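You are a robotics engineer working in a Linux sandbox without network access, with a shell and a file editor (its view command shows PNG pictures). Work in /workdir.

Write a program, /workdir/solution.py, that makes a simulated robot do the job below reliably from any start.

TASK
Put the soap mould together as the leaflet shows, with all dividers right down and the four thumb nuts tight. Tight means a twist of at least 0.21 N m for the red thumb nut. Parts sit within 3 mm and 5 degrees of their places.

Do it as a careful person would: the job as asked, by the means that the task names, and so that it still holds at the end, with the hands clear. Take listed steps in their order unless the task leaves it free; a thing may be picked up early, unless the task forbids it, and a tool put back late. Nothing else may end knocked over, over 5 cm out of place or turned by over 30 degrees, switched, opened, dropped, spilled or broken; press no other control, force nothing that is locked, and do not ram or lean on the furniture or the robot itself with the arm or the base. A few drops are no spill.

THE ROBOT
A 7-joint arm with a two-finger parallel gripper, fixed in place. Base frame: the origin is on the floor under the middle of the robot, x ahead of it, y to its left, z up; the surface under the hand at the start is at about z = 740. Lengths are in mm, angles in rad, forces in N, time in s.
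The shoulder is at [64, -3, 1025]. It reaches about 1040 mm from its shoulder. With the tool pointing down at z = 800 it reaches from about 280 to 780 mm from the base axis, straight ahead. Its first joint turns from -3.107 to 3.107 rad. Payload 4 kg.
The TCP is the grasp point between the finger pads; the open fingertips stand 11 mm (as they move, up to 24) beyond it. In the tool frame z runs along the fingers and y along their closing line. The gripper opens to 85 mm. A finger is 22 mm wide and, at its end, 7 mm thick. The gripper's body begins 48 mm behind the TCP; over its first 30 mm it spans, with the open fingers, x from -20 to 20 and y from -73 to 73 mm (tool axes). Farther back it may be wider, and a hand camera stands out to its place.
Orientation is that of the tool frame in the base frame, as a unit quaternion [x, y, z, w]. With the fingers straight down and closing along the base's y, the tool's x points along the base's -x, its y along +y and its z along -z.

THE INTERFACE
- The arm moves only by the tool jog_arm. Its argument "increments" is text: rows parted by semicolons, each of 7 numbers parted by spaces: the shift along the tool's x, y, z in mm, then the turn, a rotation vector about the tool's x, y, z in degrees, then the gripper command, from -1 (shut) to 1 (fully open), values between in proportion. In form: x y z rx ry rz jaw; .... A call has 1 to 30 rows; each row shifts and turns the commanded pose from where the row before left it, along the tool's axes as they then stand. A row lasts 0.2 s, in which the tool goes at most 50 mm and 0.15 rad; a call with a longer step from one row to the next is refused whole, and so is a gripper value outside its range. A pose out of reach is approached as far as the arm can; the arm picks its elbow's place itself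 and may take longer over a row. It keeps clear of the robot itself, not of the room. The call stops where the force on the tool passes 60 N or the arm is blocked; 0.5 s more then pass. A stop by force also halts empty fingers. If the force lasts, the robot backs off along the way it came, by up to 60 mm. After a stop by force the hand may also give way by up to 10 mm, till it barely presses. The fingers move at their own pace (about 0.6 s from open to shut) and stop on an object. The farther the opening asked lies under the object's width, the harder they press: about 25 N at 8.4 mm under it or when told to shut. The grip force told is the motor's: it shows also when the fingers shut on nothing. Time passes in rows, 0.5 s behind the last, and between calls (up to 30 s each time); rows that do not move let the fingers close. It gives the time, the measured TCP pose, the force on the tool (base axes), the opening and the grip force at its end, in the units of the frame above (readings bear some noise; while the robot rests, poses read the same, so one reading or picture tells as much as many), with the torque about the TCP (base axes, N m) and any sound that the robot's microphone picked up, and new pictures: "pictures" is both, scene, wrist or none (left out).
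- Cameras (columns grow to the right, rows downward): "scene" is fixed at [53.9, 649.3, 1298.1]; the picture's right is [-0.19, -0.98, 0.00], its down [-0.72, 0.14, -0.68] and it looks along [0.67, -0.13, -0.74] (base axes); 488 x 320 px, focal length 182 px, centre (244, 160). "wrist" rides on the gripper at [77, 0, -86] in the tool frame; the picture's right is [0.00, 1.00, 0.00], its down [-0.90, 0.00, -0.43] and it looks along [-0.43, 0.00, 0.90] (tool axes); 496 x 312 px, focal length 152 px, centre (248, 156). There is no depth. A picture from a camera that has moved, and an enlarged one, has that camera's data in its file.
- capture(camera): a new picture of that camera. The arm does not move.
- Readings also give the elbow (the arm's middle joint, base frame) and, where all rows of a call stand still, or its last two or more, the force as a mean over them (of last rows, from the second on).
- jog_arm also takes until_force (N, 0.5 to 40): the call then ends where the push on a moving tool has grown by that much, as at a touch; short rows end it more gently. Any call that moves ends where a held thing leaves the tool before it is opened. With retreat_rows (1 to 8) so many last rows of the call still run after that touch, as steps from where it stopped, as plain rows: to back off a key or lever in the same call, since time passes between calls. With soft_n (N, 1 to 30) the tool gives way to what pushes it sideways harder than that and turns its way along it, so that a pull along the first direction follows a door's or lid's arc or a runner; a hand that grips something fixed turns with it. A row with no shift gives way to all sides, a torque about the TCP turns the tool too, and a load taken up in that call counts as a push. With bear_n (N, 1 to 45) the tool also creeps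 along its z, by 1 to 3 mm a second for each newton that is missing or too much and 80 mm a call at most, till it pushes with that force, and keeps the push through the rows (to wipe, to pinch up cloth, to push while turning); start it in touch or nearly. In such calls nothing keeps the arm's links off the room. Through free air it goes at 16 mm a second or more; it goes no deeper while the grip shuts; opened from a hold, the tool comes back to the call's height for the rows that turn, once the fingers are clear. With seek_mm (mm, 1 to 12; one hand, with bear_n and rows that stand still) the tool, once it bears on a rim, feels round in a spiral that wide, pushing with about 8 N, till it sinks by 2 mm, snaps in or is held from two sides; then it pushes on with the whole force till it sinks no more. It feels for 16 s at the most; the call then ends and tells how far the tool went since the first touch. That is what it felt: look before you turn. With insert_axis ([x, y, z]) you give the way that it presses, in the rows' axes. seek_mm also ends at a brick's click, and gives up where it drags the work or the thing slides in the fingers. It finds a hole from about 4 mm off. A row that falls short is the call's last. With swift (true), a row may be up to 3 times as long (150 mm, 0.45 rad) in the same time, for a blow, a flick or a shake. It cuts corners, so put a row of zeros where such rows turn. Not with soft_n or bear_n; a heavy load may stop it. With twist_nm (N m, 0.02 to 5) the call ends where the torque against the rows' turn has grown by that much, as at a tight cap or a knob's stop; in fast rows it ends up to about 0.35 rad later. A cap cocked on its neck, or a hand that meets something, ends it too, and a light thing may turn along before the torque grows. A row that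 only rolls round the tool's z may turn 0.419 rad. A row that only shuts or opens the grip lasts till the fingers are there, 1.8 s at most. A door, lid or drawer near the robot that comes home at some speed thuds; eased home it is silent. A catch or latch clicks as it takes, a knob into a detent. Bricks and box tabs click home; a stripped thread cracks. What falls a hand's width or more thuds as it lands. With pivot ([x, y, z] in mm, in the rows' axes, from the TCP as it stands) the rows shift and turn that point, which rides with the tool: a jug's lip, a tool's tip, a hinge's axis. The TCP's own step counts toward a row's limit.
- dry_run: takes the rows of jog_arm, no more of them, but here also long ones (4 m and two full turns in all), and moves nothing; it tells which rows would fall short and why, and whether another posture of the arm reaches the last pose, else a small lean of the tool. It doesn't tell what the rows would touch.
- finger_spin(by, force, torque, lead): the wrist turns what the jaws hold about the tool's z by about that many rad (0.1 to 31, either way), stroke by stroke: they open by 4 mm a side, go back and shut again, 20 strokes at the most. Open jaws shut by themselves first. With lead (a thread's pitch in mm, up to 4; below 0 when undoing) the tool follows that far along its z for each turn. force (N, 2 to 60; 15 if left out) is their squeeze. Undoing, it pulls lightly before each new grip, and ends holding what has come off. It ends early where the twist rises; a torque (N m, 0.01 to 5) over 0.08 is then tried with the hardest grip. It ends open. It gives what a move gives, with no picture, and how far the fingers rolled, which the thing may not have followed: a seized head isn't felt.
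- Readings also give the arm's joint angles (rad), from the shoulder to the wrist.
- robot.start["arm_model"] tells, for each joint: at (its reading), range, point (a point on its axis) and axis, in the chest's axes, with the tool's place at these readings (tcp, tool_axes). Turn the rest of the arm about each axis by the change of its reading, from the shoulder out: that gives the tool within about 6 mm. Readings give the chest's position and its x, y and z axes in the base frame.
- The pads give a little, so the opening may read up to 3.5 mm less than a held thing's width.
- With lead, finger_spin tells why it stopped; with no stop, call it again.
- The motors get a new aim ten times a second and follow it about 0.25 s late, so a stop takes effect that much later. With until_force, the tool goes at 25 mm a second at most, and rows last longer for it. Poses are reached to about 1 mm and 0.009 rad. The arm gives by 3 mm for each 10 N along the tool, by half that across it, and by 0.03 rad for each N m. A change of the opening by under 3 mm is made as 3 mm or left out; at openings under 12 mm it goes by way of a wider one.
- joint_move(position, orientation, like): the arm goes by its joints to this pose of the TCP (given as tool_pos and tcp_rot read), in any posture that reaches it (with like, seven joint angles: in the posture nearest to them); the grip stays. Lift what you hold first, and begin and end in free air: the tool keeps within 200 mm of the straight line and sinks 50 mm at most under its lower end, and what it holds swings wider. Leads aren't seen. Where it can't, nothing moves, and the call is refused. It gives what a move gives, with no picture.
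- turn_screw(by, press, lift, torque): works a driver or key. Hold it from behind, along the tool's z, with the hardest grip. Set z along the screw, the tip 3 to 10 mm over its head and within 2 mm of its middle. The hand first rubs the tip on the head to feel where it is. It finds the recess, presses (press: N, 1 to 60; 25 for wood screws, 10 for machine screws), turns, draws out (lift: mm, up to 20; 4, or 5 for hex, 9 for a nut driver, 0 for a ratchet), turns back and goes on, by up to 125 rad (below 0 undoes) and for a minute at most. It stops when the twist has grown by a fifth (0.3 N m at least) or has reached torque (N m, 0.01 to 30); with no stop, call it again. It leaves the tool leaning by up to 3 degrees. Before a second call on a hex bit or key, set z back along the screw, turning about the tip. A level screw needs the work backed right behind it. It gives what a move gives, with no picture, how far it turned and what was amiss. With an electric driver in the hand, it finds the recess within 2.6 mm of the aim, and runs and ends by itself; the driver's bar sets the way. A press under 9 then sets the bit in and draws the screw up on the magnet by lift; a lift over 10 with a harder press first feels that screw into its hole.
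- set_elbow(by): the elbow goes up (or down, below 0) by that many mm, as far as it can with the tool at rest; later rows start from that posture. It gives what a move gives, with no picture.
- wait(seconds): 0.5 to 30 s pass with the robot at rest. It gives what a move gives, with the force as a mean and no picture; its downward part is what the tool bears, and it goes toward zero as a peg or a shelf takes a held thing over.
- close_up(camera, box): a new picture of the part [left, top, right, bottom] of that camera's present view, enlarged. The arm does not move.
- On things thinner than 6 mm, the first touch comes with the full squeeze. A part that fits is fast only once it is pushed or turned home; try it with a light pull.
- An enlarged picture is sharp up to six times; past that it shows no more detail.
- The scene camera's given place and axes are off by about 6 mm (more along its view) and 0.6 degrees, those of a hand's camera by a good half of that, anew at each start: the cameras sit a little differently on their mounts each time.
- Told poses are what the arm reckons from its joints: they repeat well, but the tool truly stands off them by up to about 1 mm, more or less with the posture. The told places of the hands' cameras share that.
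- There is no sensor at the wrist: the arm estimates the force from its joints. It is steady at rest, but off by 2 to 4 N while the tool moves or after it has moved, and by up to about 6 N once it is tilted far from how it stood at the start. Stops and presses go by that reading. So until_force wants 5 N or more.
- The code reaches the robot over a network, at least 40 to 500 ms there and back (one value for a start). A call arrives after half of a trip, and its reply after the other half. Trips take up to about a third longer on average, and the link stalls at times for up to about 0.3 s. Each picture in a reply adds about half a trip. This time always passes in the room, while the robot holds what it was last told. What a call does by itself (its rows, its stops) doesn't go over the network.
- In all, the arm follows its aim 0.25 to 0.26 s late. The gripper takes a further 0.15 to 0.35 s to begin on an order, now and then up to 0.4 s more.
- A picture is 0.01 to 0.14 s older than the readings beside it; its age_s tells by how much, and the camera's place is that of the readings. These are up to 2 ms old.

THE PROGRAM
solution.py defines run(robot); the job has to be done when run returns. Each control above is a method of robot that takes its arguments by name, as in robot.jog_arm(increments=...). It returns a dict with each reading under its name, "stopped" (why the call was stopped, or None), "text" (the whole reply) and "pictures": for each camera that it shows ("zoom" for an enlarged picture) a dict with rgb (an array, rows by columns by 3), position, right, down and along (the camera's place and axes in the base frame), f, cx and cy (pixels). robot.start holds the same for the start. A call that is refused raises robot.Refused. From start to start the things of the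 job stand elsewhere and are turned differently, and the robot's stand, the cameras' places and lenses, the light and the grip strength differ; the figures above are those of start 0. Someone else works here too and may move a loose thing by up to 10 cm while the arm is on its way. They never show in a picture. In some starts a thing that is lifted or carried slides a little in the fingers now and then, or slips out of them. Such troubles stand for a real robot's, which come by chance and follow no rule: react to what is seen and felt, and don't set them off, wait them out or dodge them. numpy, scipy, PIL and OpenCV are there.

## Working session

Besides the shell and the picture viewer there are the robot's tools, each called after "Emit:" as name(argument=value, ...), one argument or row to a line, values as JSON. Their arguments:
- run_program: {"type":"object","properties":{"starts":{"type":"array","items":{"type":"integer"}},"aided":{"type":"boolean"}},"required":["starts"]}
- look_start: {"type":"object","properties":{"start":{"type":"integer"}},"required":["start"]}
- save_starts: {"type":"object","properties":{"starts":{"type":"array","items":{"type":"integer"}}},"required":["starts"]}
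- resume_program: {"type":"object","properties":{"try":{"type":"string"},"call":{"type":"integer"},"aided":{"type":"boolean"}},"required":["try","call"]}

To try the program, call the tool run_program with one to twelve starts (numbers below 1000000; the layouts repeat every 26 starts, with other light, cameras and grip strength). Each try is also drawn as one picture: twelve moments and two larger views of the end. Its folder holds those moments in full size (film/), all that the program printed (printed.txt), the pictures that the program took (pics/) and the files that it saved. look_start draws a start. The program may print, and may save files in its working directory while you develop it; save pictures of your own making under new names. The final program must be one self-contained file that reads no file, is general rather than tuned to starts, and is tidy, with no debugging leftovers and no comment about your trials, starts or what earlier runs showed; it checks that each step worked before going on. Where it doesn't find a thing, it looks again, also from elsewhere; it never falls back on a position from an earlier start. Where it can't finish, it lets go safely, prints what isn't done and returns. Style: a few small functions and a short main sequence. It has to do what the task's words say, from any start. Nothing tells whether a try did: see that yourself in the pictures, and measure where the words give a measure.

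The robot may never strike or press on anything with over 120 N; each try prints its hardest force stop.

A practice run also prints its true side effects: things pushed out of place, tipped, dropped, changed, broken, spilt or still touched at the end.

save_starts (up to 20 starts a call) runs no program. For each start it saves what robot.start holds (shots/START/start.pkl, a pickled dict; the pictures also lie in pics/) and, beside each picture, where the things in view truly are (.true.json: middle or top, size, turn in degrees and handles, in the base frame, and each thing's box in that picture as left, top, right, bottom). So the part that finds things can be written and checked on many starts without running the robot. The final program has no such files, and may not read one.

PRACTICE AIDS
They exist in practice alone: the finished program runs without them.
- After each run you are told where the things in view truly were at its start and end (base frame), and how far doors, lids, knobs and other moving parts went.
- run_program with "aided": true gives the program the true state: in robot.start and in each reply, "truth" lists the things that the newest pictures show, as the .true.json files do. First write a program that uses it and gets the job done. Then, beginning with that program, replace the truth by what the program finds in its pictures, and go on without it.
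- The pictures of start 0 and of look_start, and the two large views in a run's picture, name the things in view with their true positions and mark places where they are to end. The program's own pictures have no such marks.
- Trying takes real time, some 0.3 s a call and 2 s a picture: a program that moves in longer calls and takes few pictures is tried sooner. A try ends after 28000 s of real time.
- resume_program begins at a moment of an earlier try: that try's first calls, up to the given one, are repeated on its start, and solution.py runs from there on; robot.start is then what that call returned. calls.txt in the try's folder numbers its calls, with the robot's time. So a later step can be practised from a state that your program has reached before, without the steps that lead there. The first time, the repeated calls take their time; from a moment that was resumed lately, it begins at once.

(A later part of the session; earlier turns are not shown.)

```bash
cd /workdir && cat src/50_fit.py src/60_find.py
```

```text
# ---------------------------------------------------------------- fitting a part's edges to pictures

def hidden(eye, points, pose, boxes, margin):
    """Which points lie behind one of the boxes, seen from the eye."""
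    eye, points = (eye - pose[:3, 3]) @ pose[:3, :3], (points - pose[:3, 3]) @ pose[:3, :3]
    walls = (boxes + np.outer([-1, 1], margin) - eye).T
    times = walls[..., None] / (points - eye + 1e-9).T[:, None, None]
    enter, leave = times.min(1).max(0), times.max(1).min(0)
    return ((enter < leave) & (enter < 1) & (leave > 0)).any(0)


def levers(frame, points, slopes):
    """Turns rates of change with a point's place into rates of change with a twist of the frame."""
    slopes = slopes @ frame[:3, :3]
    return np.concatenate([slopes, np.cross(apply(inv(frame), points)[:, None], slopes)], -1)


class Sight:
    """The edge points of a part that one view can show, but for those of faces that show as mere slivers."""

    def __init__(self, view, part, others):
        shape, eye = part.shape, view.pose[:3, 3]
        inside = view.contains(view.project(apply(part.pose, shape.edges[:, 0]))[0], 4)
        place, along, first, second, rounding = shape.edges[inside].transpose(1, 0, 2)
        ray = unit(apply(inv(part.pose), eye) - place)
        side, corner = unit(np.cross(along, ray)), first + second
        facing = np.array([(ray * first).sum(1), (ray * second).sum(1)])
        outward = np.where((side * corner).sum(1, keepdims=True) < 0, -side, side)
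        seen = place + rounding * (np.where((facing > 0).all(0)[:, None], unit(corner), outward) - corner)
        points = apply(part.pose, seen)
        pixels, depth = view.project(points)
        axes = view.pose[:3, :3].T
        slopes = (view.focal * axes[:2] - (pixels - view.centre)[..., None] * axes[2]) / depth[:, None, None]
        directions = along @ part.pose[:3, :3].T
        forward = unit(np.einsum("nij,nj->ni", slopes, directions))
        across = forward[:, ::-1] * [1, -1]
        beyond = view.project(apply(part.pose, seen - np.array([second, first]) * shape.size))[0]
        widths = abs(((beyond - pixels) * across).sum(2)) * (facing > 0) * (first != second).any(1)
        keep = (facing.max(0) >= 0) & ~((widths * depth > 0.6 * view.focal) & (widths < 3.5)).any(0)
        keep &= (norm(np.cross(along, ray), axis=1) > 0.25) & (depth > 30)
        screens = [(part.pose, shape.boxes, [-0.05 - 0.6 * shape.rounding] * 3)]
        screens += [(other.pose, other.shape.boxes, [0.5, 0.5, -0.5]) for other in others
                    if other is not part and norm(other.pose[:3, 3] - part.pose[:3, 3]) < 260]
        if view.tool is not None:
            screens.append((view.tool, hand_boxes(view.opening)[2:], [1, -0.5, 0]))
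        for screen in screens:
            if keep.any():
                keep[keep] = ~hidden(eye, points[keep], *screen)
        self.view, self.points, self.directions, self.pixels = view, points[keep], directions[keep], pixels[keep]
        self.slopes, self.along, self.across = slopes[keep], forward[keep], across[keep]
        self.scale = view.focal / np.median(depth[keep]) if keep.any() else 0

    def rates(self, frame):
        return np.einsum("ni,nij->nj", self.across, levers(frame, self.points, self.slopes))

    def support(self, frame, twists, blur):
        """How well the picture's edges agree with the part's after each of the twists."""
        field = cv2.GaussianBlur(self.view.edges, (0, 0), max(0.5, blur * self.scale))
        moved = self.pixels[:, None] - 0.5 + np.einsum("nij,mj->nmi", levers(frame, self.points, self.slopes), twists)
        found = cv2.remap(field, moved.astype(np.float32), None, cv2.INTER_LINEAR)
        x, y = self.across.T[..., None]
        return np.maximum(found[..., 0] * (x * x - y * y) + found[..., 1] * 2 * x * y, 0).sum(0)

    def misses(self, reach):
        """Pixels from each edge point to the nearest clear edge in the picture; nan where there is none."""
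        offsets = np.arange(-reach - 3, reach + 3.1, 0.5)
        line = self.pixels[:, None] + self.across[:, None] * offsets[:, None]
        strip = np.array(np.split(self.view.colours(np.vstack([line + self.along[:, None] * step
                                                               for step in (-1.5, 0, 1.5)])), 3))
        strip /= strip.mean((0, 2), keepdims=True) + 20
        slope = norm(gaussian_filter1d(strip.mean(0), 1.6, axis=1, order=1), axis=2) * 2
        skew = gaussian_filter1d(norm(strip[2] - strip[0], axis=2), 1.6, axis=1) / 3
        before, here, after = slope[:, :-2], slope[:, 1:-1], slope[:, 2:]
        peaks = (here > before) & (here >= after) & (here > 0.012) & (here > 1.3 * skew[:, 1:-1])
        places = offsets[1:-1] + 0.25 * (after - before) / np.maximum(2 * here - before - after, 1e-9)
        merit = np.where(peaks & (abs(places) < reach), np.minimum(here, 0.08) / (1 + (2 * places / reach) ** 2), 0)
        return np.where(merit.any(1), places[np.arange(len(places)), merit.argmax(1)], np.nan)


def sights(views, group, others):
    every = [Sight(view, part, others) for view in views for part in group]
    return [sight for sight in every if len(sight.points) > 2]


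def move(group, step):
    """Twists the group's first part and takes the rest along."""
    change = group[0].pose @ twist(step) @ inv(group[0].pose)
    for part in group:
        part.pose = change @ part.pose


def robust_step(rates, misses, spread, offset):
    """The step that best explains the misses, outliers aside, for unknowns with this prior spread about -offset."""
    rates, misses = rates[np.isfinite(misses)] * spread, misses[np.isfinite(misses)]
    step = np.zeros(len(spread))
    for scale in (2, 1, 0.7, 0.5, 0.5):
        weighted = rates.T / (1 + ((misses - rates @ step) / scale) ** 2)
        step = np.linalg.solve(weighted @ rates + np.eye(len(spread)),
                               weighted @ misses - offset / np.maximum(spread, 1e-9))
    return step * spread


def search(group, views, others, span):
    """Moves the group to the best pose on ever finer grids, within the span of each of its six freedoms."""
    size = np.r_[1, 1, 1, [group[0].shape.size[0] / 3] * 3]
    while (span * size).max() > 1:
        step = max((span * size).max() / 7, 0.3)
        twists = np.array(list(itertools.product(*[np.arange(-count, count + 1) for count in
                                                   np.round(span * size / step)]))) * step / size
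        scores = sum(sight.support(group[0].pose, twists, step / 2) for sight in sights(views, group, others))
        if np.any(scores):
            move(group, twists[np.argmax(scores)])
        span = np.minimum(span, 1.2 * step / size)


def fit(group, views, others, span, spread):
    """Fits a rigid group of parts to the views. Returns the share of edges found, in the direction that has least."""
    span, spread = np.array([span, spread]) * [1, 1, 1, DEG, DEG, DEG]
    search(group, views, others, span)
    start = group[0].pose
    for reach in (3, 2, 1.5):
        seen, frame = sights(views, group, others), group[0].pose
        if not seen:
            return 0.0
        rates = np.vstack([sight.rates(frame) for sight in seen])
        misses = np.concatenate([sight.misses(reach) for sight in seen])
        step = robust_step(rates, misses, spread, gap(start, frame))
        move(group, step)
    good = abs(misses - rates @ step) < 1
    lengthwise = abs(np.vstack([sight.directions for sight in seen]) @ frame[:3, 0]) > 0.7
    return min(good[kind].sum() / (kind.sum() + 2) for kind in (lengthwise, ~lengthwise))


def calibrate(camera, board, views):
    """Corrects the camera's mount, together with the board's pose, from views of the board from all sides."""
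    spread = np.r_[4, 4, 6, [0.5 * DEG] * 3, 20, 20, 20, 0, 0, 5 * DEG]
    for shape, reach in ((PAD, 32), (PAD, 24), (PAD, 24), (PAD, 12), (PAD, 6), (BOARD, 4), (BOARD, 2), (BOARD, 2)):
        seen = sights(views, [Part(shape, board.pose)], [])
        rates = np.vstack([np.c_[-sight.rates(sight.view.pose), sight.rates(board.pose)] for sight in seen])
        misses = np.concatenate([sight.misses(reach) for sight in seen])
        offset = np.r_[gap(camera.told_mount, camera.mount), np.zeros(6)]
        step = robust_step(rates * 2 / reach, misses * 2 / reach, spread, offset)
        camera.mount, board.pose = camera.mount @ twist(step[:6]), board.pose @ twist(step[6:])
        for view in views:
            view.pose = view.tool @ camera.mount
    return np.mean(abs(misses - rates @ step) < 1)
# ---------------------------------------------------------------- finding parts

def agreement(views, points, directions, faces=None):
    """For each point on an edge, the summed agreement of the views with it, and how many of them see it."""
    total, count = np.zeros((2, *points.shape[:-1]))
    for view in views:
        pixels, depth = view.project(points)
        seen = view.contains(pixels) & (depth > 30)
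        if faces is not None and seen.any():
            seen[seen] = (np.einsum("nij,nj->ni", faces[seen], view.pose[:3, 3] - points[seen]) >= 0).any(1)
        if seen.any():
            x, y = unit(view.project(points[seen] + directions[seen])[0] - pixels[seen]).T
            found = sample(view.broad_edges, pixels[seen])
            total[seen] += np.maximum(found[:, 0] * (y * y - x * x) - found[:, 1] * 2 * x * y, 0)
            count[seen] += 1
    return total, count


def rate(views, poses, edges):
    """For each pose how well the views show these edges; those along the part and the others count alike."""
    turned = np.einsum("mij,nkj->mnki", poses[:, :3, :3], edges[:, :4])
    total, count = agreement(views, turned[:, :, 0] + poses[:, None, :3, 3], turned[:, :, 1], turned[:, :, 2:])
    lengthwise = abs(edges[:, 1, 0]) > 0.7
    return np.mean([total[:, kind].sum(1) / (count[:, kind].sum(1) + kind.sum() / 2)
                    for kind in (lengthwise, ~lengthwise) if kind.any()], 0)


def lines(views, colour, heights):
    """The ends of straight edges in space that have the colour on one side, the clearest first."""
    shares, found = np.linspace(0.05, 0.95, 7), []
    first, last = np.indices((len(heights),) * 2).reshape(2, -1, 1)
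    levels = np.round(first + (last - first) * shares).astype(int)
    for view in views:
        ends = view.segments
        pixels = ends[:, :1] + (ends[:, 1:] - ends[:, :1]) * shares[:, None]
        across = unit(ends[:, 1:] - ends[:, :1])[..., ::-1] * [2.5, -2.5]
        keep = coloured(view.colours(np.array([pixels - across, pixels + across])), colour).mean(2).max(0) > 0.55
        points = view.on_level(pixels[keep, :, None], heights)
        directions = np.broadcast_to(unit(points[:, -1:] - points[:, :1]), points.shape)
        elsewhere = [other for other in views if norm(other.pose[:3, 3] - view.pose[:3, 3]) > 20]
        for line, total, count in zip(points, *agreement(elsewhere, points, directions)):
            scores = total[range(7), levels].sum(1) / (count[range(7), levels].sum(1) + 7)
            start, end = line[0, levels[:, 0]], line[-1, levels[:, -1]]
            length = norm(end - start, axis=1)
            best = np.argmax(scores * (abs(end - start)[:, 2] < 0.7 * length))
            found.append((scores[best] * min(length[best], 120) ** 0.5, start[best], end[best]))
    return [line[1:] for line in sorted(found, key=lambda line: -line[0])]


def box_guesses(shape, views, others, heights, rolls):
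    """Rated poses of a box-like part that has one of its long edges on a line that is none of the others'."""
    outline, tried = Shape("", shape.size, "").block().edges[::2], []
    for start, end in lines(views, shape.colour, heights):
        length, along = norm(end - start), unit(end - start)
        if len(tried) == 60 * (1 + (len(rolls) > 1)):
            break
        if length > shape.size[0] + 8 or any(other.distances([start, end]).max() < 2 for other in others):
            continue
        if any((norm(apply(old, [start, end]) * [0.03, 1, 1], axis=1) < 1.8).all() for old in tried):
            continue
        frame = shift(*(start + end) / 2) @ turn(z=np.arctan2(along[1], along[0])) @ turn(y=-np.arcsin(along[2]))
        tried.append(inv(frame))
        poses = np.array([frame @ turn(x=roll) @ shift(y=side * shape.size[1] / 2) for roll in rolls for side in (-1, 1)])
        stretch = outline[abs(outline[:, 1, 0]) > 0.7].copy()
        stretch[:, 0, 0] *= length / shape.size[0]
        slack = (shape.size[0] - length) / 2 + 6
        for pose in poses[np.argsort(-rate(views, poses, stretch))[:1 + (len(rolls) > 1)]]:
            slid = np.array([pose @ shift(x) for x in np.arange(-slack, slack, 2.0)])
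            scores = rate(views, slid, outline)
            yield scores.max(), slid[scores.argmax()]


def blobs(view, colour):
    """The outlines of the patches of a colour."""
    mask = coloured(cv2.GaussianBlur(view.image, (0, 0), 1), colour).astype(np.uint8)
    return [each[:, 0] + 0.5 for each in cv2.findContours(mask, cv2.RETR_EXTERNAL, cv2.CHAIN_APPROX_NONE)[0] if len(each) > 20]


def nut_guesses(shape, views, heights, rolls):
    """Rated poses of a nut at each red patch of about its size."""
    turns = [np.eye(4)] + [turn(z=angle) @ turn(x=np.pi / 2) for angle in np.arange(0, 180, 15) * DEG if len(rolls) > 1]
    for view in views:
        for outline in blobs(view, shape.colour):
            if 15 < np.ptp(view.on_level(outline, heights[0]), axis=0).max() < 70:
                middles = view.on_level((outline.min(0) + outline.max(0)) / 2, heights - shape.size[2] / 2)
                poses = np.array([shift(*middle) @ each @ shift(z=shape.size[2] / 2) for middle in middles for each in turns])
                scores = rate(views, poses, shape.edges)
                yield scores.max(), poses[scores.argmax()]


def colour_share(part, views, others):
    """How much of the part shows in its own colour."""
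    hits = [False]
    for view in views:
        points = part.core
        points = points[within(apply(inv(part.pose), points), part.shape.boxes) | (part.shape is NUT)]
        for other in others:
            points = points[~hidden(view.pose[:3, 3], points, other.pose, other.shape.boxes, [0] * 3)]
        points = points[~hidden(view.pose[:3, 3], points, view.tool, hand_boxes(view.opening)[2:], [0] * 3)]
        pixels = view.project(points)[0]
        hits += list(coloured(view.colours(pixels[view.contains(pixels)]), part.shape.colour))
    return np.mean(hits)


def find(shape, wanted, views, others, heights, rolls=(0,)):
    """Up to so many parts of the shape besides the others, with a top edge at these heights and at these rolls."""
    level, found, tried = len(rolls) == 1, [], []
    lean, spin = 0 if level else 3, 0 if shape is NUT else 2
    flips = [np.eye(4)] + [HALF_TURN] * ("wall" in shape.name)
    flips += [shift(z=-shape.size[2]) @ DOWN] * ("divider" in shape.name and not level)
    guesses = nut_guesses(shape, views, heights, rolls) if shape is NUT else box_guesses(shape, views, others, heights, rolls)
    for score, pose in sorted(guesses, key=lambda guess: -guess[0]):
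        guess = Part(shape, pose)
        if len(found) == wanted or len(tried) == wanted + 8:
            break
        sunk = not level and guess.core[:, 2].min() < heights[0] - 6
        if sunk or guess.clashes(others + found) or any(norm(guess.middle - old) < 4 for old in tried):
            continue
        tried.append(guess.middle)
        parts = [Part(shape, pose @ flip) for flip in flips]
        qualities = [fit([part], views, others + found, [3, 2, 0, 0, 0, spin / 2], [3, 3, 0.5 + lean, lean, lean, spin]) for part in parts]
        best = parts[np.argmax(qualities)]
        share = colour_share(best, views, others + found)
        if max(qualities) > 0.4 and share > 0.35 and score * max(qualities) > 0.2:
            found.append(best)
    return found
```

```bash
cd /workdir && cat src/70_bench.py src/75_plan.py
```

```text
# ---------------------------------------------------------------- knowing where things are

TABLE = 740.0


class Bench:
    """The robot, and what it knows of the things on the table."""

    def __init__(self, robot):
        self.arm = Arm(robot)
        self.camera = Camera(self.arm)
        self.board = Part(BOARD, shift(*self.arm.pose[:2, 3], TABLE + BOARD.size[2]))
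        self.holders, self.loose, self.seated = [], [], {}
        self.drags, self.blocked = [], []
        self.held = self.hold = self.origin = None
        self.unsure = False

    @property
    def table(self):
        return self.board.pose[2, 3] - BOARD.size[2]

    @property
    def mould(self):
        return [self.board, *self.seated.values()]

    @property
    def parts(self):
        return self.mould + self.holders + self.loose

    def missing(self, shape):
        return sum(kind is shape for kind, _ in SEATS) - sum(part.shape is shape for part in self.parts)

    def travel(self, goal):
        """Goes to the tool pose above all parts, and short of the leaflet behind the board."""
        arm, hanging = self.arm, 40
        if separation(arm.aim, goal) < 40:
            return arm.go(goal)
        if max(tilt(goal), tilt(arm.pose)) > 35 * DEG:
            hanging = norm(apply(self.hold, self.held.shape.bounds), axis=1).max() if self.held else 70
        height = max(part.outline[:, 2].max() for part in self.parts if part is not self.held) + hanging + 42
        near = norm(goal[:2, 3] - arm.pose[:2, 3]) < 120 and norm(gap(goal, arm.pose)[3:]) < 30 * DEG
        radius = norm(self.board.middle[:2] - arm.shoulder[:2]) - 40
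        if not near and min(tilt(goal), tilt(arm.pose)) > 35 * DEG:
            arm.go(*arm.route(arm.cartesian([radius, arm.bearing(arm.pose[:3, 3]), height, 0, 0, 0, 0]), height))
        arm.go(*arm.route(goal, height, np.inf if near else radius))
        if arm.askew:
            arm.straighten()
            arm.go(*arm.route(goal, height, radius))


def find_pad(bench):
    """Places the board by its pink pad, if the camera shows all of that."""
    view = bench.camera.tile([0, 0, *bench.camera.size])
    for outline in blobs(view, "pink"):
        points = view.on_level(outline, bench.board.pose[2, 3])[:, :2].astype(np.float32)
        middle, sides, angle = cv2.minAreaRect(points)
        if max(sides) > 90 and cv2.contourArea(points) > 6000:
            bench.board.pose = shift(*middle, bench.board.pose[2, 3]) @ turn(z=(angle + 90 * (sides[0] < sides[1])) * DEG)
            return np.allclose(sorted(sides), PAD.size[1::-1], rtol=0.08)
    return None


def find_board(bench):
    """Looks round for the board, and then at it from above."""
    arm, board = bench.arm, bench.board
    first = arm.bearing(arm.pose[:3, 3])
    for swing in (0, -50, 50, -100, 100):
        arm.go(*arm.route(arm.cartesian([430, first + swing * DEG, TABLE + 360, 0, 0, 0, 0]), TABLE + 350))
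        for _ in range(3):
            if find_pad(bench) is None:
                break
            above = shift(*board.middle) @ turn(z=arm.bearing(board.middle)) @ shift(-110, 0, 330) @ DOWN
            arm.go(*arm.route(arm.in_reach(above), TABLE + 330))
            if find_pad(bench):
                if np.sin(arm.bearing(board.middle) - heading(board.pose)) < 0:
                    board.pose = board.pose @ HALF_TURN
                return
    raise Trouble("the board is not to be seen")


def calibrate_camera(bench):
    """Views the board from all sides. Returns the share of its edges that then lie where they should."""
    arm, board, views = bench.arm, bench.board, []
    for facing, lean, back in ((-130, 0, 0), (-60, 0, 180), (0, -30, 0), (60, 0, 180), (130, 0, 0)):
        foot = shift(*board.pose[:3, 3]) @ turn(z=arm.bearing(board.middle)) @ shift(-back)
        tool = foot @ turn(z=facing * DEG) @ turn(y=lean * DEG) @ shift(-70, 0, 210) @ DOWN
        bench.travel(arm.in_reach(tool, board.middle))
        views += bench.camera.shoot(board.outline, 2)
    return calibrate(bench.camera, board, views)


def prepare(bench):
    bench.arm.grip(85)
    bench.arm.straighten()
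    for least in (0.88, 0.83, 0.75):
        find_board(bench)
        if calibrate_camera(bench) > least:
            return
    raise Trouble("the camera could not be calibrated on the board")


def panorama(bench, swing):
    """Views of the whole table, from places that are turned by the swing about the robot."""
    arm, views = bench.arm, []
    width, height = bench.camera.size / 3
    places = [(380, angle, 0) for angle in (-42, 0, 42)] + [(620, angle, -15) for angle in (42, 14, -14, -42)]
    for radius, angle, lean in places:
        bearing = arm.bearing(bench.board.middle) + (angle + swing) * DEG
        bench.travel(arm.in_reach(arm.cartesian([radius, bearing, bench.table + 345, 0, 0, lean * DEG, 0])))
        views += [bench.camera.tile([left, top, left + width, top + height])
                  for left in (width / 2, width * 1.5) for top in (0, height)]
    return views


def views_over(bench, middle, facing, points, places):
    """Views of the points from places above the middle, with the camera's side of the hand facing that way."""
    arm, views = bench.arm, []
    tools = [shift(*middle) @ turn(z=facing) @ shift(ahead - 70, aside, 180) @ DOWN for ahead, aside in places]
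    for tool in sorted(tools, key=lambda tool: norm(tool[:3, 3] - arm.pose[:3, 3])):
        bench.travel(arm.in_reach(tool, middle))
        views += bench.camera.shoot(points, 3)
    return views


def refit(bench, part, views, span, lean=0.0):
    """Fits a part that may have shifted by the span, and tipped by the lean."""
    spin = 0 if part.shape is NUT else span / 2
    upward = np.eye(3)[np.argmax(abs(part.pose[2, :3]))]
    return fit([part], views, bench.parts, np.r_[span * (1 - upward), spin * upward],
               np.r_[span * (1 - upward) + (0.1 + lean) * upward, spin * upward + lean * (1 - upward)])


def refit_mould(bench, views, span):
    spin = min(span / 2, 15)
    return fit(bench.mould, views, bench.parts, [span, span, 0, 0, 0, spin], [span, span, 0.1, 0.01, 0.01, spin])


def track_mould(bench, views):
    """Follows the board, with all that sits on it, to where the views show it."""
    start = bench.board.pose
    for span, angle in ((8, 0), (25, 0), (50, 0), (100, 0), (100, 30), (100, -30), (100, 60), (100, -60)):
        move(bench.mould, [0, 0, 0, 0, 0, angle * DEG])
        if refit_mould(bench, views, span) > 0.5:
            return
        move(bench.mould, gap(bench.board.pose, start))
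    raise Trouble("the board is not to be seen")


def survey(bench, swing=0):
    """Looks over the whole table and finds the parts that are not yet in the mould."""
    views = panorama(bench, swing)
    track_mould(bench, views)
    bench.loose = [part for part in bench.loose if refit(bench, part, views, 2) > 0.5]
    for shape, top in STANDING.items():
        if bench.missing(shape):
            bench.loose += find(shape, bench.missing(shape), views, bench.mould + bench.loose, bench.table + np.array([top]))
    dividers = [part for part in bench.loose if "divider" in part.shape.name]
    if len(dividers) == 4 and not bench.holders:
        middle = np.mean([part.middle[:2] for part in dividers], 0)
        bench.holders = [Part(HOLDER, shift(*middle, bench.table + 22) @ turn(z=heading(dividers[0].pose)) @ QUARTER_TURN)]
    return views


def search_lost(bench, shape, views):
    """Finds parts however they lie, and makes sure of each from close by."""
    heights, rolls = bench.table + np.arange(2, 110, 2), np.arange(0, 360, 6) * DEG
    for part in find(shape, bench.missing(shape), views, bench.parts, heights, rolls):
        close = views_over(bench, part.middle, bench.arm.bearing(part.middle), part.outline, ((-50, -70), (-50, 70), (50, 0)))
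        if refit(bench, part, views + close, 3, lean=3) > 0.4:
            bench.loose.append(part)


def review(bench, index, part):
    """Looks whether the part is right down in its seat, and counts it as seated if so."""
    board, trials = bench.board, []
    foot = (board.pose @ SEATS[index][1])[:3, 3] - [0, 0, SEATS[index][1][2, 3]]
    views = views_over(bench, foot, heading(board.pose) + np.pi / 2, board.outline, ((-10, -70), (70, 70)))
    track_mould(bench, views)
    for each in bench.mould:
        refit(bench, each, views, 0.9)
    seat = board.pose @ SEATS[index][1]
    for height in (0, 3, 6, 9):
        part.pose = raised(seat, height)
        trials.append((refit(bench, part, views, 1.5, lean=1) - 0.02 * part.error(seat)[2], part.pose))
    quality, part.pose = max(trials, key=lambda trial: trial[0])
    if quality < 0.4:
        raise Trouble(f"the {part.shape.name} is not where it was put")
    if (part.error(seat) < [2.7, 2.7, 2.3]).all():
        bench.loose.remove(part)
        bench.seated[index] = part
# ---------------------------------------------------------------- planning a grasp

Plan = namedtuple("Plan", "cost pose tool width opening goal")
HOPELESS = 200


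def clearance(bench, tool, opening, parts):
    """The least distance between the hand, here and on its way in or out, and the table or the parts."""
    hand = hand_boxes(opening) - [[0, 0, 45], [0, 0, 0]]
    corners = apply(tool, [corner for each in hand for corner in itertools.product(*each.T)])
    least = corners[:, 2].min() - bench.table
    for part in parts:
        if least > -1 and norm(part.middle - tool[:3, 3]) < (450 if tilt(tool) > 35 * DEG else 300):
            points = np.vstack([part.shape.edges[:, 0], *part.shape.boxes])
            least = min(least, distances(apply(inv(tool) @ part.pose, points), hand).min(), part.distances(corners).min())
    return least


def grasps(shape):
    """Tool poses in the part's frame, each with the width between the pads and a cost."""
    length, thickness, height = shape.size
    sides = [(np.eye(4), thickness, height)]
    if height > 20:
        sides += [(shift(0, side * thickness / 2, -height / 2) @ turn(x=-side * np.pi / 2), height, thickness) for side in (-1, 1)]
    offsets = [offset for offset in range(-105, 106, 15) if abs(offset) < length / 2 - 10]
    pitches = np.radians([0, -40, 40] if shape is NUT else [0, -12, 12, -24, 24, -40, 40])
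    for (side, width, room), offset, pitch in itertools.product(sides, offsets, pitches):
        cost = abs(offset) / 30 + (offset / 25) ** 2 + abs(pitch) / (16 * DEG)
        deepest = min(room - min(1.5, room / 6) - 11 * abs(np.sin(pitch)), 11.5 if shape is NUT else 30)
        for depth in [30, 22] if deepest == 30 else [deepest] if deepest > 0.45 * room else []:
            for facing in [np.eye(4)] if shape is NUT else [np.eye(4), HALF_TURN]:
                tip = side @ shift(offset, 0, -depth) @ facing @ turn(y=pitch) @ DOWN
                yield tip @ shift(z=-fingertip(width)), width, cost + 2 * (depth == 22)


def awkwardness(arm, tool, lean_price):
    """A cost for a tool pose that is tilted, out of reach or near the end of a wrist joint's range."""
    if tilt(tool) > 95 * DEG:
        return HOPELESS
    leant = arm.in_reach(tool)
    angles = abs(arm.wrist_angles(leant)) / DEG
    cramped = tilt(tool) > 35 * DEG and norm((arm.wrist(tool) - arm.shoulder)[:2]) < arm.span[0] + 30
    return (tilt(tool) / (32 * DEG) + lean_price * norm(gap(tool, leant)[3:]) / DEG
            + np.maximum(angles - [125, 100, 125], 0).sum() / 8 + HOPELESS * (cramped or (angles > [160, 114, 171]).any()))


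def plan(bench, part, goals):
    """The best way to take the part and bring it to one of the goals, which are poses on the board."""
    arm, shape, options = bench.arm, part.shape, []
    others = [other for other in bench.parts if other is not part]
    poses = [part.pose @ same for same in symmetries(shape)]
    screwing = shape is NUT and len(goals) == 1
    for grasp, width, cost in grasps(shape):
        takes = [(awkwardness(arm, pose @ grasp, 0.4 if shape is LONG_WALL else 1.5), pose) for pose in poses]
        for take_cost, pose in [take for take in takes if take[0] < HOPELESS]:
            for goal in goals:
                put = bench.board.pose @ goal @ grasp
                put_cost = awkwardness(arm, raised(put, shape.size[2] + 10), 0 if screwing else 5)
                options.append((cost + take_cost + put_cost, pose, pose @ grasp, width, put, goal))
    best = Plan(HOPELESS, *[None] * 5)
    for cost, pose, take, width, put, goal in sorted(options, key=lambda option: option[0]):
        if cost >= best.cost:
            break
        tool = arm.in_reach(take)
        opening = min(width + 10 + 35 * abs(tool[:3, 2] @ take[:3, 1]), 85)
        room = clearance(bench, tool, opening, bench.parts)
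        for place, jaw in ((tool, width), (put, width + 10)):
            room = min(room, clearance(bench, place, jaw, others) + 1.5) if room > -1 else room
        cost += 3 * max(3 - room, 0) + HOPELESS * (room < -1) + 320 * abs(tool[:3, 2] @ pose[:3, 0]) * screwing
        cost += HOPELESS / 2 * sum(separation(old @ same, tool) < 12 for old in bench.blocked for same in (np.eye(4), HALF_TURN))
        if cost < best.cost:
            best = Plan(cost, pose, tool, width, opening, goal)
    return best


def way_out(bench, part, goals):
    """A shift that leaves the part room, reach and, if any does, a grasp; but none that has failed from here."""
    pose, others = part.pose, [other for other in bench.parts if other is not part]
    nearest = norm((bench.board.middle - bench.arm.shoulder)[:2]) - 175

    def merit(step):
        rooms = [min(other.distances(part.outline + share * step).min() for other in others) for share in (0.3, 0.6, 1)]
        radius = norm((part.middle + step - bench.arm.shoulder)[:2])
        failures = sum(norm(start - part.middle) < 8 and way @ unit(step) > 0.7 for start, way in bench.drags)
        return min(rooms[-1], 25) + 20 * min(*rooms, 0) - max(radius - 680, nearest - radius, 0) - 20 * failures

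    def frees(step):
        part.pose = shift(*step) @ pose
        cost, part.pose = plan(bench, part, goals).cost, pose
        return cost < 30

    steps = [apply(turn(z=angle * DEG), [length, 0, 0]) for length in (25, 50, 80) for angle in range(0, 360, 20)]
    steps.sort(key=merit, reverse=True)
    return next(filter(frees, steps[:8]), steps[0])


def rests(bench, shape):
    """Poses on the board in which a fallen part can be stood up for a better grasp."""
    length, thickness, height = shape.size
    if shape is NUT:  # on a bar
        return [shift(x, 0, 62 + height) @ turn(z=angle * DEG) for x in (-112, 112) for angle in range(0, 360, 45)]
    if "divider" in shape.name:  # across the near wall, leaning on a post so little that the foot does not slide away
        return [shift(x, -76.5, 50) @ turn(z=angle) @ shift(5.4 / np.tan(angle), -5.4) @ turn(x=-4.5 * DEG)
                @ shift(0, -thickness / 2, height)
                for x in (-112, 112) for angle in np.radians([-130, -110, -90, -70, -50, 50, 70, 90, 110, 130])]
    if 0 in bench.seated:  # across the near wall
        return [shift(0, -77.5, 50 + height) @ turn(z=angle * DEG) for angle in range(0, 360, 15) if 25 < angle % 90 < 65]
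    outward = bench.arm.bearing(bench.board.middle) - heading(bench.board.pose)  # on end, with a corner toward the robot
    return [turn(z=outward + (corner + angle) * DEG) @ shift(height / 2, 0, length / 2) @ turn(y=np.pi / 2)
            for corner in range(45, 360, 90) for angle in (0, -6, 6)]
```

```bash
cd /workdir && cat src/80_work.py src/90_main.py
```

```text
# ---------------------------------------------------------------- handling the parts

GUIDES = {SHORT_WALL: {LONG_WALL: (96, 4)}, WHITE: {SHORT_WALL: (22.5, 2)}, BLUE: {LONG_WALL: (30, 4), WHITE: (30, 0)}}
NUDGES = [(0, 0), (0, 0.7), (0, -0.7), (1, 0), (-1, 0), (2.2, 0), (-2.2, 0), (1, 0.8), (-1, -0.8), (1, -0.8), (-1, 0.8), (0, 1.5), (0, -1.5)]
TIGHT = 0.4


def inspect(bench, part, span):
    """Measures the part from where the hand is. A fallen one may show too poorly from there, and keeps its pose."""
    known = part.pose
    if refit(bench, part, bench.camera.shoot(part.outline, 3 if span > 4 else 2), span) < 0.35:
        part.pose = known
        if abs(known[2, 2]) > np.cos(3 * DEG):
            raise Trouble(f"the {part.shape.name} is not where it was")


def in_pads(shape, hold):
    """The pose in the tool frame that a part takes once the pads have squared it up."""
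    middle = apply(hold, shape.bounds.mean(0))
    across = hold[:3, np.argmax(abs(hold[1, :3]))]
    axis = np.cross(across * np.sign(across[1]), [0, 1, 0])
    return shift(*middle * [1, 0, 1]) @ turn(*unit(axis) * np.arcsin(norm(axis))) @ shift(*-middle) @ hold


def grasp(bench, part, goals):
    """Looks at the part, grips it, and returns the goal that the grip was chosen for."""
    arm, name = bench.arm, part.shape.name
    way = plan(bench, part, goals)
    above = way.tool @ shift(z=-110) if tilt(way.tool) > 35 * DEG else raised(way.tool, 120)
    bench.travel(arm.in_reach(above, part.middle))
    inspect(bench, part, 7)
    way = plan(bench, part, goals)
    if way.cost >= HOPELESS:
        raise Trouble(f"the fingers cannot get at the {name}")
    part.pose, hold = way.pose, inv(way.tool) @ way.pose
    arm.grip(way.opening)
    bench.travel(arm.in_reach(way.tool @ shift(z=-90), part.middle))
    blocked = arm.feel(arm.in_reach(way.tool @ shift(z=-42)), force=8, step=6)
    inspect(bench, part, 2)
    tool = part.pose @ inv(hold)
    if blocked or arm.feel(arm.in_reach(tool @ shift(z=-34)), force=8) or arm.feel(tool, force=8, step=4):
        bench.blocked.append(way.tool)
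        raise Trouble(f"the fingers met something at the {name}")
    edgewise = "divider" in name and way.width == part.shape.size[2]
    if edgewise:
        arm.feel(tool @ shift(z=6), force=5, step=1)
    arm.grip(0)
    if not max(way.width - 4, 2) < arm.width < way.width + 2.5:
        raise Trouble(f"the fingers missed the {name}")
    hold = inv(arm.pose) @ part.pose
    bench.held, bench.hold, bench.origin = part, hold if edgewise else in_pads(part.shape, hold), part.pose
    measure_hold(bench, roll=2 if edgewise else 0.05)
    return way.goal


def measure_hold(bench, roll):
    """Measures where the part sits between the pads that have just closed on it, and may have left it rolled so far."""
    views, part = bench.camera.centre_column(), bench.held
    part.pose = views[0].tool @ bench.hold
    by_tool_axes = [[1.1, 1.1, 0], [0, 0, 0], [0.5, 0.5, 0.2], [roll, 0.1, 0.3] if part.shape is not NUT else [0, 0, 0]]
    fit([part], views, [], *(by_tool_axes @ abs(bench.hold[:3, :3])).reshape(2, 6))
    bench.hold = inv(views[0].tool) @ part.pose


def check_hold(bench):
    """Measures how the part has slid or swivelled between the pads, by its edges that run from pad to pad."""
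    views, part = bench.camera.centre_column(), bench.held
    pads = views[0].tool @ shift(z=9)
    part.pose, closing = views[0].tool @ bench.hold, pads[:3, 1]
    seen = [Sight(view, part, []) for view in views]
    points = np.vstack([sight.points[abs(sight.directions @ closing) > 0.9] for sight in seen])
    down = unit(np.cross(closing, np.cross([0, 0, -1], closing)))
    drifts, slides = np.mgrid[-6:7, -5:92].reshape(2, -1) * 0.3
    shifts, options = np.outer(slides, down) + np.outer(drifts, np.cross(closing, down)), []
    for swivel in [0] if part.shape is NUT else np.arange(-20, 21) * 0.4:
        change = pads @ turn(y=swivel * DEG) @ inv(pads)
        moved = apply(change, points) + shifts[:, None]
        total, count = agreement(views, moved, np.broadcast_to(closing, moved.shape))
        scores = (total / np.maximum(count, 1)).sum(1) / (len(points) + 1)
        changed = drifts ** 2 + slides ** 2 + swivel ** 2 > 0.4
        scores *= 1 - changed * (0.1 + 0.05 * drifts ** 2 + 0.003 * abs(slides) + 0.01 * abs(swivel))
        best = scores.argmax()
        options.append((scores[best], shift(*shifts[best]) @ change if changed[best] else np.eye(4)))
    score, change = max(options, key=lambda option: option[0])
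    if score < 0.25:
        raise Trouble(f"the {part.shape.name} has moved in the fingers")
    bench.hold = inv(views[0].tool) @ change @ part.pose


def lift(bench, height=30):
    """Draws the held part up between the planes of the pads."""
    arm = bench.arm
    up = arm.aim[2, :3] * [1, tilt(arm.aim) > 35 * DEG, 1]
    arm.go(arm.in_reach(arm.aim @ shift(*unit(up) * height)), step=8)


def let_go(bench):
    arm, part = bench.arm, bench.held
    part.pose, bench.held = arm.pose @ bench.hold, None
    arm.grip(arm.gripped + 10 if arm.gripped else arm.jaw)
    arm.go(arm.in_reach(arm.aim @ shift(z=-45)), step=10)


def bring_over(bench, pose, height):
    """Carries the held part to that height over the pose, and measures how it is held by now."""
    bench.travel(bench.arm.in_reach(raised(pose, height) @ inv(bench.hold)))
    check_hold(bench)


def lower(bench, pose, heights, step, force=6):
    """Lowers the held part over the pose from height to height. Returns whether it met something."""
    arm = bench.arm
    return any(arm.feel(arm.in_reach(raised(pose, height) @ inv(bench.hold)), force=force, step=step) for height in heights)


def set_down(bench, pose):
    try:
        bring_over(bench, pose, 60)
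    except Trouble:
        if bench.arm.width < bench.arm.gripped - 2.5:
            raise
    if not lower(bench, pose, (25, 5), 3, force=10):
        lower(bench, pose, (-2, -15), 1)
    elif height_over(bench, pose) > 12:
        raise Trouble(f"something is in the way of the {bench.held.shape.name}")
    let_go(bench)


def measure_seat(bench, seat, span):
    """The pose that the held part has to take: over its posts, or in line with the grooves as they stand."""
    shape, views = bench.held.shape, bench.camera.shoot(bench.board.outline, 2)
    bench.held.pose = bench.arm.pose @ bench.hold
    if refit_mould(bench, views, span) < 0.4:
        raise Trouble("the board is not where it was")
    goal, grooves, along = bench.board.pose @ seat, [], []
    for guide in bench.seated.values():
        if guide.shape in GUIDES.get(shape, ()):
            fit([guide], views, bench.parts, [0] * 6, [0.3, 0.3, 0, 0, 0, 0.1])
            x, y = GUIDES[shape][guide.shape]
            grooves.append(min(apply(inv(goal) @ guide.pose, [[x, y, 0], [-x, y, 0]]), key=lambda point: abs(point[1])))
            along += [grooves[-1][0]] * (guide.shape is WHITE)
    if not grooves:
        return goal
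    slope, across = np.polyfit(*np.transpose(grooves)[:2], 1)
    return goal @ shift(np.mean(along or 0), across) @ turn(z=slope)


def entry_level(shape):
    """The height above the board at which a part meets its grooves or its posts."""
    return LONG_WALL.size[2] if shape in GUIDES else POST_HEIGHT


def height_over(bench, pose):
    return (inv(pose) @ bench.arm.pose @ bench.hold)[2, 3]


def insert(bench, seat, rest=0.5):
    """Lowers the held part till it is that far above its seat, and tries beside the aim where it meets something."""
    part = bench.held
    entry = entry_level(part.shape) - seat[2, 3] + part.shape.size[2]
    bring_over(bench, bench.board.pose @ seat, POST_HEIGHT + 35 - seat[2, 3] + part.shape.size[2])
    lower(bench, measure_seat(bench, seat, 8), [entry + 10], 4)
    check_hold(bench)
    goal, height = measure_seat(bench, seat, 2), entry + 6
    for along, across in NUDGES:
        aim = goal @ shift(along, across)
        bench.arm.go(bench.arm.in_reach(raised(aim, height) @ inv(bench.hold)), step=4)
        stages = [stage for stage in (entry + 2, entry - 6, 28, 18) if rest + 3 < stage < height - 1]
        touched = lower(bench, aim, sorted(stages, reverse=True) + [rest], 1.3)
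        if not touched or height_over(bench, goal) < 9:
            return
        lift(bench, 3)
        check_hold(bench)
        height = height_over(bench, goal)
    raise Trouble(f"the {part.shape.name} does not go in")


def tighten(bench):
    """Turns the nut until it has stopped the wrist at the full torque twice running."""
    stops = 0
    for _ in range(9):
        stops = stops + 1 if "torque asked for" in bench.arm.spin(by=31, force=15, torque=TIGHT, lead=1) else 0
        if stops == 2:
            return
    raise Trouble("the thumb nut does not get tight")


def unscrew(bench):
    arm = bench.arm
    for _ in range(6):
        arm.spin(by=-31, force=25, torque=2 * TIGHT, lead=-1)
        if arm.width < NUT.size[0] + 2:
            return arm.grip(0)
    raise Trouble("the thumb nut does not come off")


def unhook(bench):
    """If the held part hangs on a post, levels it and draws it off. Askew it would jam and take the board along."""
    part = bench.held
    posts = apply(inv(part.pose) @ bench.board.pose, [(*post, z) for post in POSTS for z in range(POST_HEIGHT)])
    caught = posts[within(posts, part.shape.boxes)]
    if not len(caught) or abs(part.pose[2, 2]) < 0.8:
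        return
    pivot = shift(*caught.mean(0))
    rolled = part.pose @ pivot @ turn(x=-np.arctan(part.pose[2, 1] / part.pose[2, 2])) @ inv(pivot)
    level = Part(part.shape, rolled @ pivot @ turn(y=np.arctan(rolled[2, 0] / rolled[2, 2])) @ inv(pivot))
    sinking = (part.outline - level.outline)[:, 2].max() + 3
    free = bench.board.pose[2, 3] + POST_HEIGHT - level.outline[:, 2].min()
    poses = rolled, raised(level.pose, sinking), raised(level.pose, max(sinking, free))
    if bench.arm.feel(*[bench.arm.in_reach(pose @ inv(bench.hold)) for pose in poses], step=2):
        raise Trouble(f"the {part.shape.name} sticks on a post")


def draw_nearer(bench):
    """If a post is at the end of the upright hand's reach, draws the board a little nearer by the held wall."""
    arm, board = bench.arm, bench.board
    wrists = apply(board.pose, [(*post, POST_HEIGHT + 20 + arm.hand_length) for post in POSTS]) - arm.shoulder
    farthest = max(wrists, key=norm)
    spare = arm.span[1] - norm(farthest)
    if spare < 7:
        pull, eased = (shift(*unit(-farthest[:2]) * (min(15 - spare, 40) + give)) for give in (3, 0))
        arm.go(arm.in_reach(pull @ arm.aim), arm.in_reach(eased @ arm.aim), step=3)
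        move(bench.mould, gap(board.pose, eased @ board.pose))


def drag(bench, part, goals):
    """Presses on a part that the fingers cannot take, and draws it to where they can."""
    arm, others = bench.arm, [other for other in bench.parts if other is not part]
    step = way_out(bench, part, goals)
    bench.drags.append((part.middle, unit(step)))
    top = part.middle + [0, 0, min(part.shape.size / 2 / (abs(part.pose[2, :3]) + 1e-6))]
    tools = [arm.in_reach(shift(*top) @ turn(z=arm.bearing(top) + angle * DEG) @ DOWN @ shift(z=-fingertip(12)), top)
             for angle in (0, -30, 30, -60, 60, -90, 90)]
    tool = max(tools, key=lambda tool: min(clearance(bench, tool, 0, others), 5))
    arm.grip(0)
    bench.travel(arm.in_reach(tool @ shift(z=-60), top))
    if arm.feel(tool @ shift(z=-10), tool @ shift(z=14), step=2):
        arm.feel(shift(*step) @ arm.aim @ shift(z=1.5), force=12)


def on_board(bench, part):
    return (abs(apply(inv(bench.board.pose), part.outline)[:, :2]) < BOARD.size[:2] / 2).all(1).any()


def fit_next(bench, index):
    """Brings a part to this seat, or else a fallen part to where it can be taken better."""
    shape, seat = SEATS[index]
    if shape is NUT:
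        seat = seat @ turn(z=bench.arm.bearing((bench.board.pose @ seat)[:3, 3]) - heading(bench.board.pose) + np.pi / 2)
    parts = [part for part in bench.loose if part.shape is shape]
    parts = [part for part in parts if on_board(bench, part)] or parts
    if not parts:
        raise Trouble(f"the {shape.name} is not to be found")
    for goals in ([seat], rests(bench, shape)):
        cost, part = min(((plan(bench, part, goals).cost, part) for part in parts), key=lambda pair: pair[0])
        if cost < HOPELESS:
            break
    else:
        drag(bench, part, [seat, *goals])
        raise Trouble(f"the {shape.name} had to be drawn out first")
    goal = grasp(bench, part, goals)
    if shape is NUT and norm(apply(inv(bench.board.pose), part.middle)[:2] - POSTS, axis=1).min() < 5:
        unscrew(bench)
    elif shape in (LONG_WALL, BAR):
        unhook(bench)
    lift(bench)
    if goal is not seat:
        return set_down(bench, bench.board.pose @ goal)
    insert(bench, seat, 7 if shape is NUT else 0.5)
    if shape is NUT:
        tighten(bench)
    elif shape is LONG_WALL:
        draw_nearer(bench)
    let_go(bench)
    review(bench, index, part)


def put_back(bench):
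    """Returns the held part to where it was taken, unless it is down among the posts, where it is safest left."""
    part = bench.held
    part.pose = bench.arm.pose @ bench.hold
    if not on_board(bench, part) or part.outline[:, 2].min() > bench.board.pose[2, 3] + entry_level(part.shape) - 5:
        lift(bench, 60)
        set_down(bench, bench.origin)


def free_hand(bench):
    """Lets go of what the hand still holds, and lifts the hand clear."""
    arm = bench.arm
    if bench.held and arm.gripped and arm.width > arm.gripped - 2.5:
        attempt(put_back, bench)
    if bench.held:
        bench.held.pose, bench.held = arm.pose @ bench.hold, None
    arm.grip(max(arm.jaw, arm.width + 10))
    arm.follow([arm.in_reach(arm.pose @ shift(z=-45))], step=10)
    arm.follow(arm.route(arm.in_reach(arm.cartesian([400, arm.bearing(arm.pose[:3, 3]), bench.table + 350, 0, 0, 0, 0])), bench.table + 350))


def look_again(bench, swing):
    """Finds all parts anew after something has slipped, fallen or been moved."""
    spot = np.r_[bench.arm.pose[:2, 3], bench.table + 30]
    free_hand(bench)
    bench.arm.grip(85)
    bench.arm.straighten()
    views = survey(bench, swing)
    lost = [shape for shape in STANDING if bench.missing(shape)]
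    if lost:
        around = spot + np.array(list(itertools.product(range(-150, 151, 30), range(-150, 151, 30), [0])))
        views += views_over(bench, spot + [0, 0, 40], bench.arm.bearing(spot), around, ((-50, -70), (-50, 70), (50, 0)))
    for shape in lost:
        search_lost(bench, shape, views)
# ---------------------------------------------------------------- the job

def fill_seat(bench, index):
    for swing in (0, 0, 0, 14, -14, 35, -35, 0, 0, 14, -14, 0):
        if not bench.unsure or attempt(look_again, bench, swing):
            bench.unsure = not attempt(fit_next, bench, index)
        if index in bench.seated:
            return
    raise Trouble(f"the {SEATS[index][0].name} could not be fitted")


def assemble(bench):
    prepare(bench)
    survey(bench)
    for index in range(len(SEATS)):
        fill_seat(bench, index)


def run(robot):
    bench = Bench(robot)
    attempt(assemble, bench)
    attempt(free_hand, bench)
    undone = [shape.name for index, (shape, _) in enumerate(SEATS) if index not in bench.seated]
    print(f"Not in place: {', '.join(undone)}." if undone else "The mould is together and its nuts are tight.")
```

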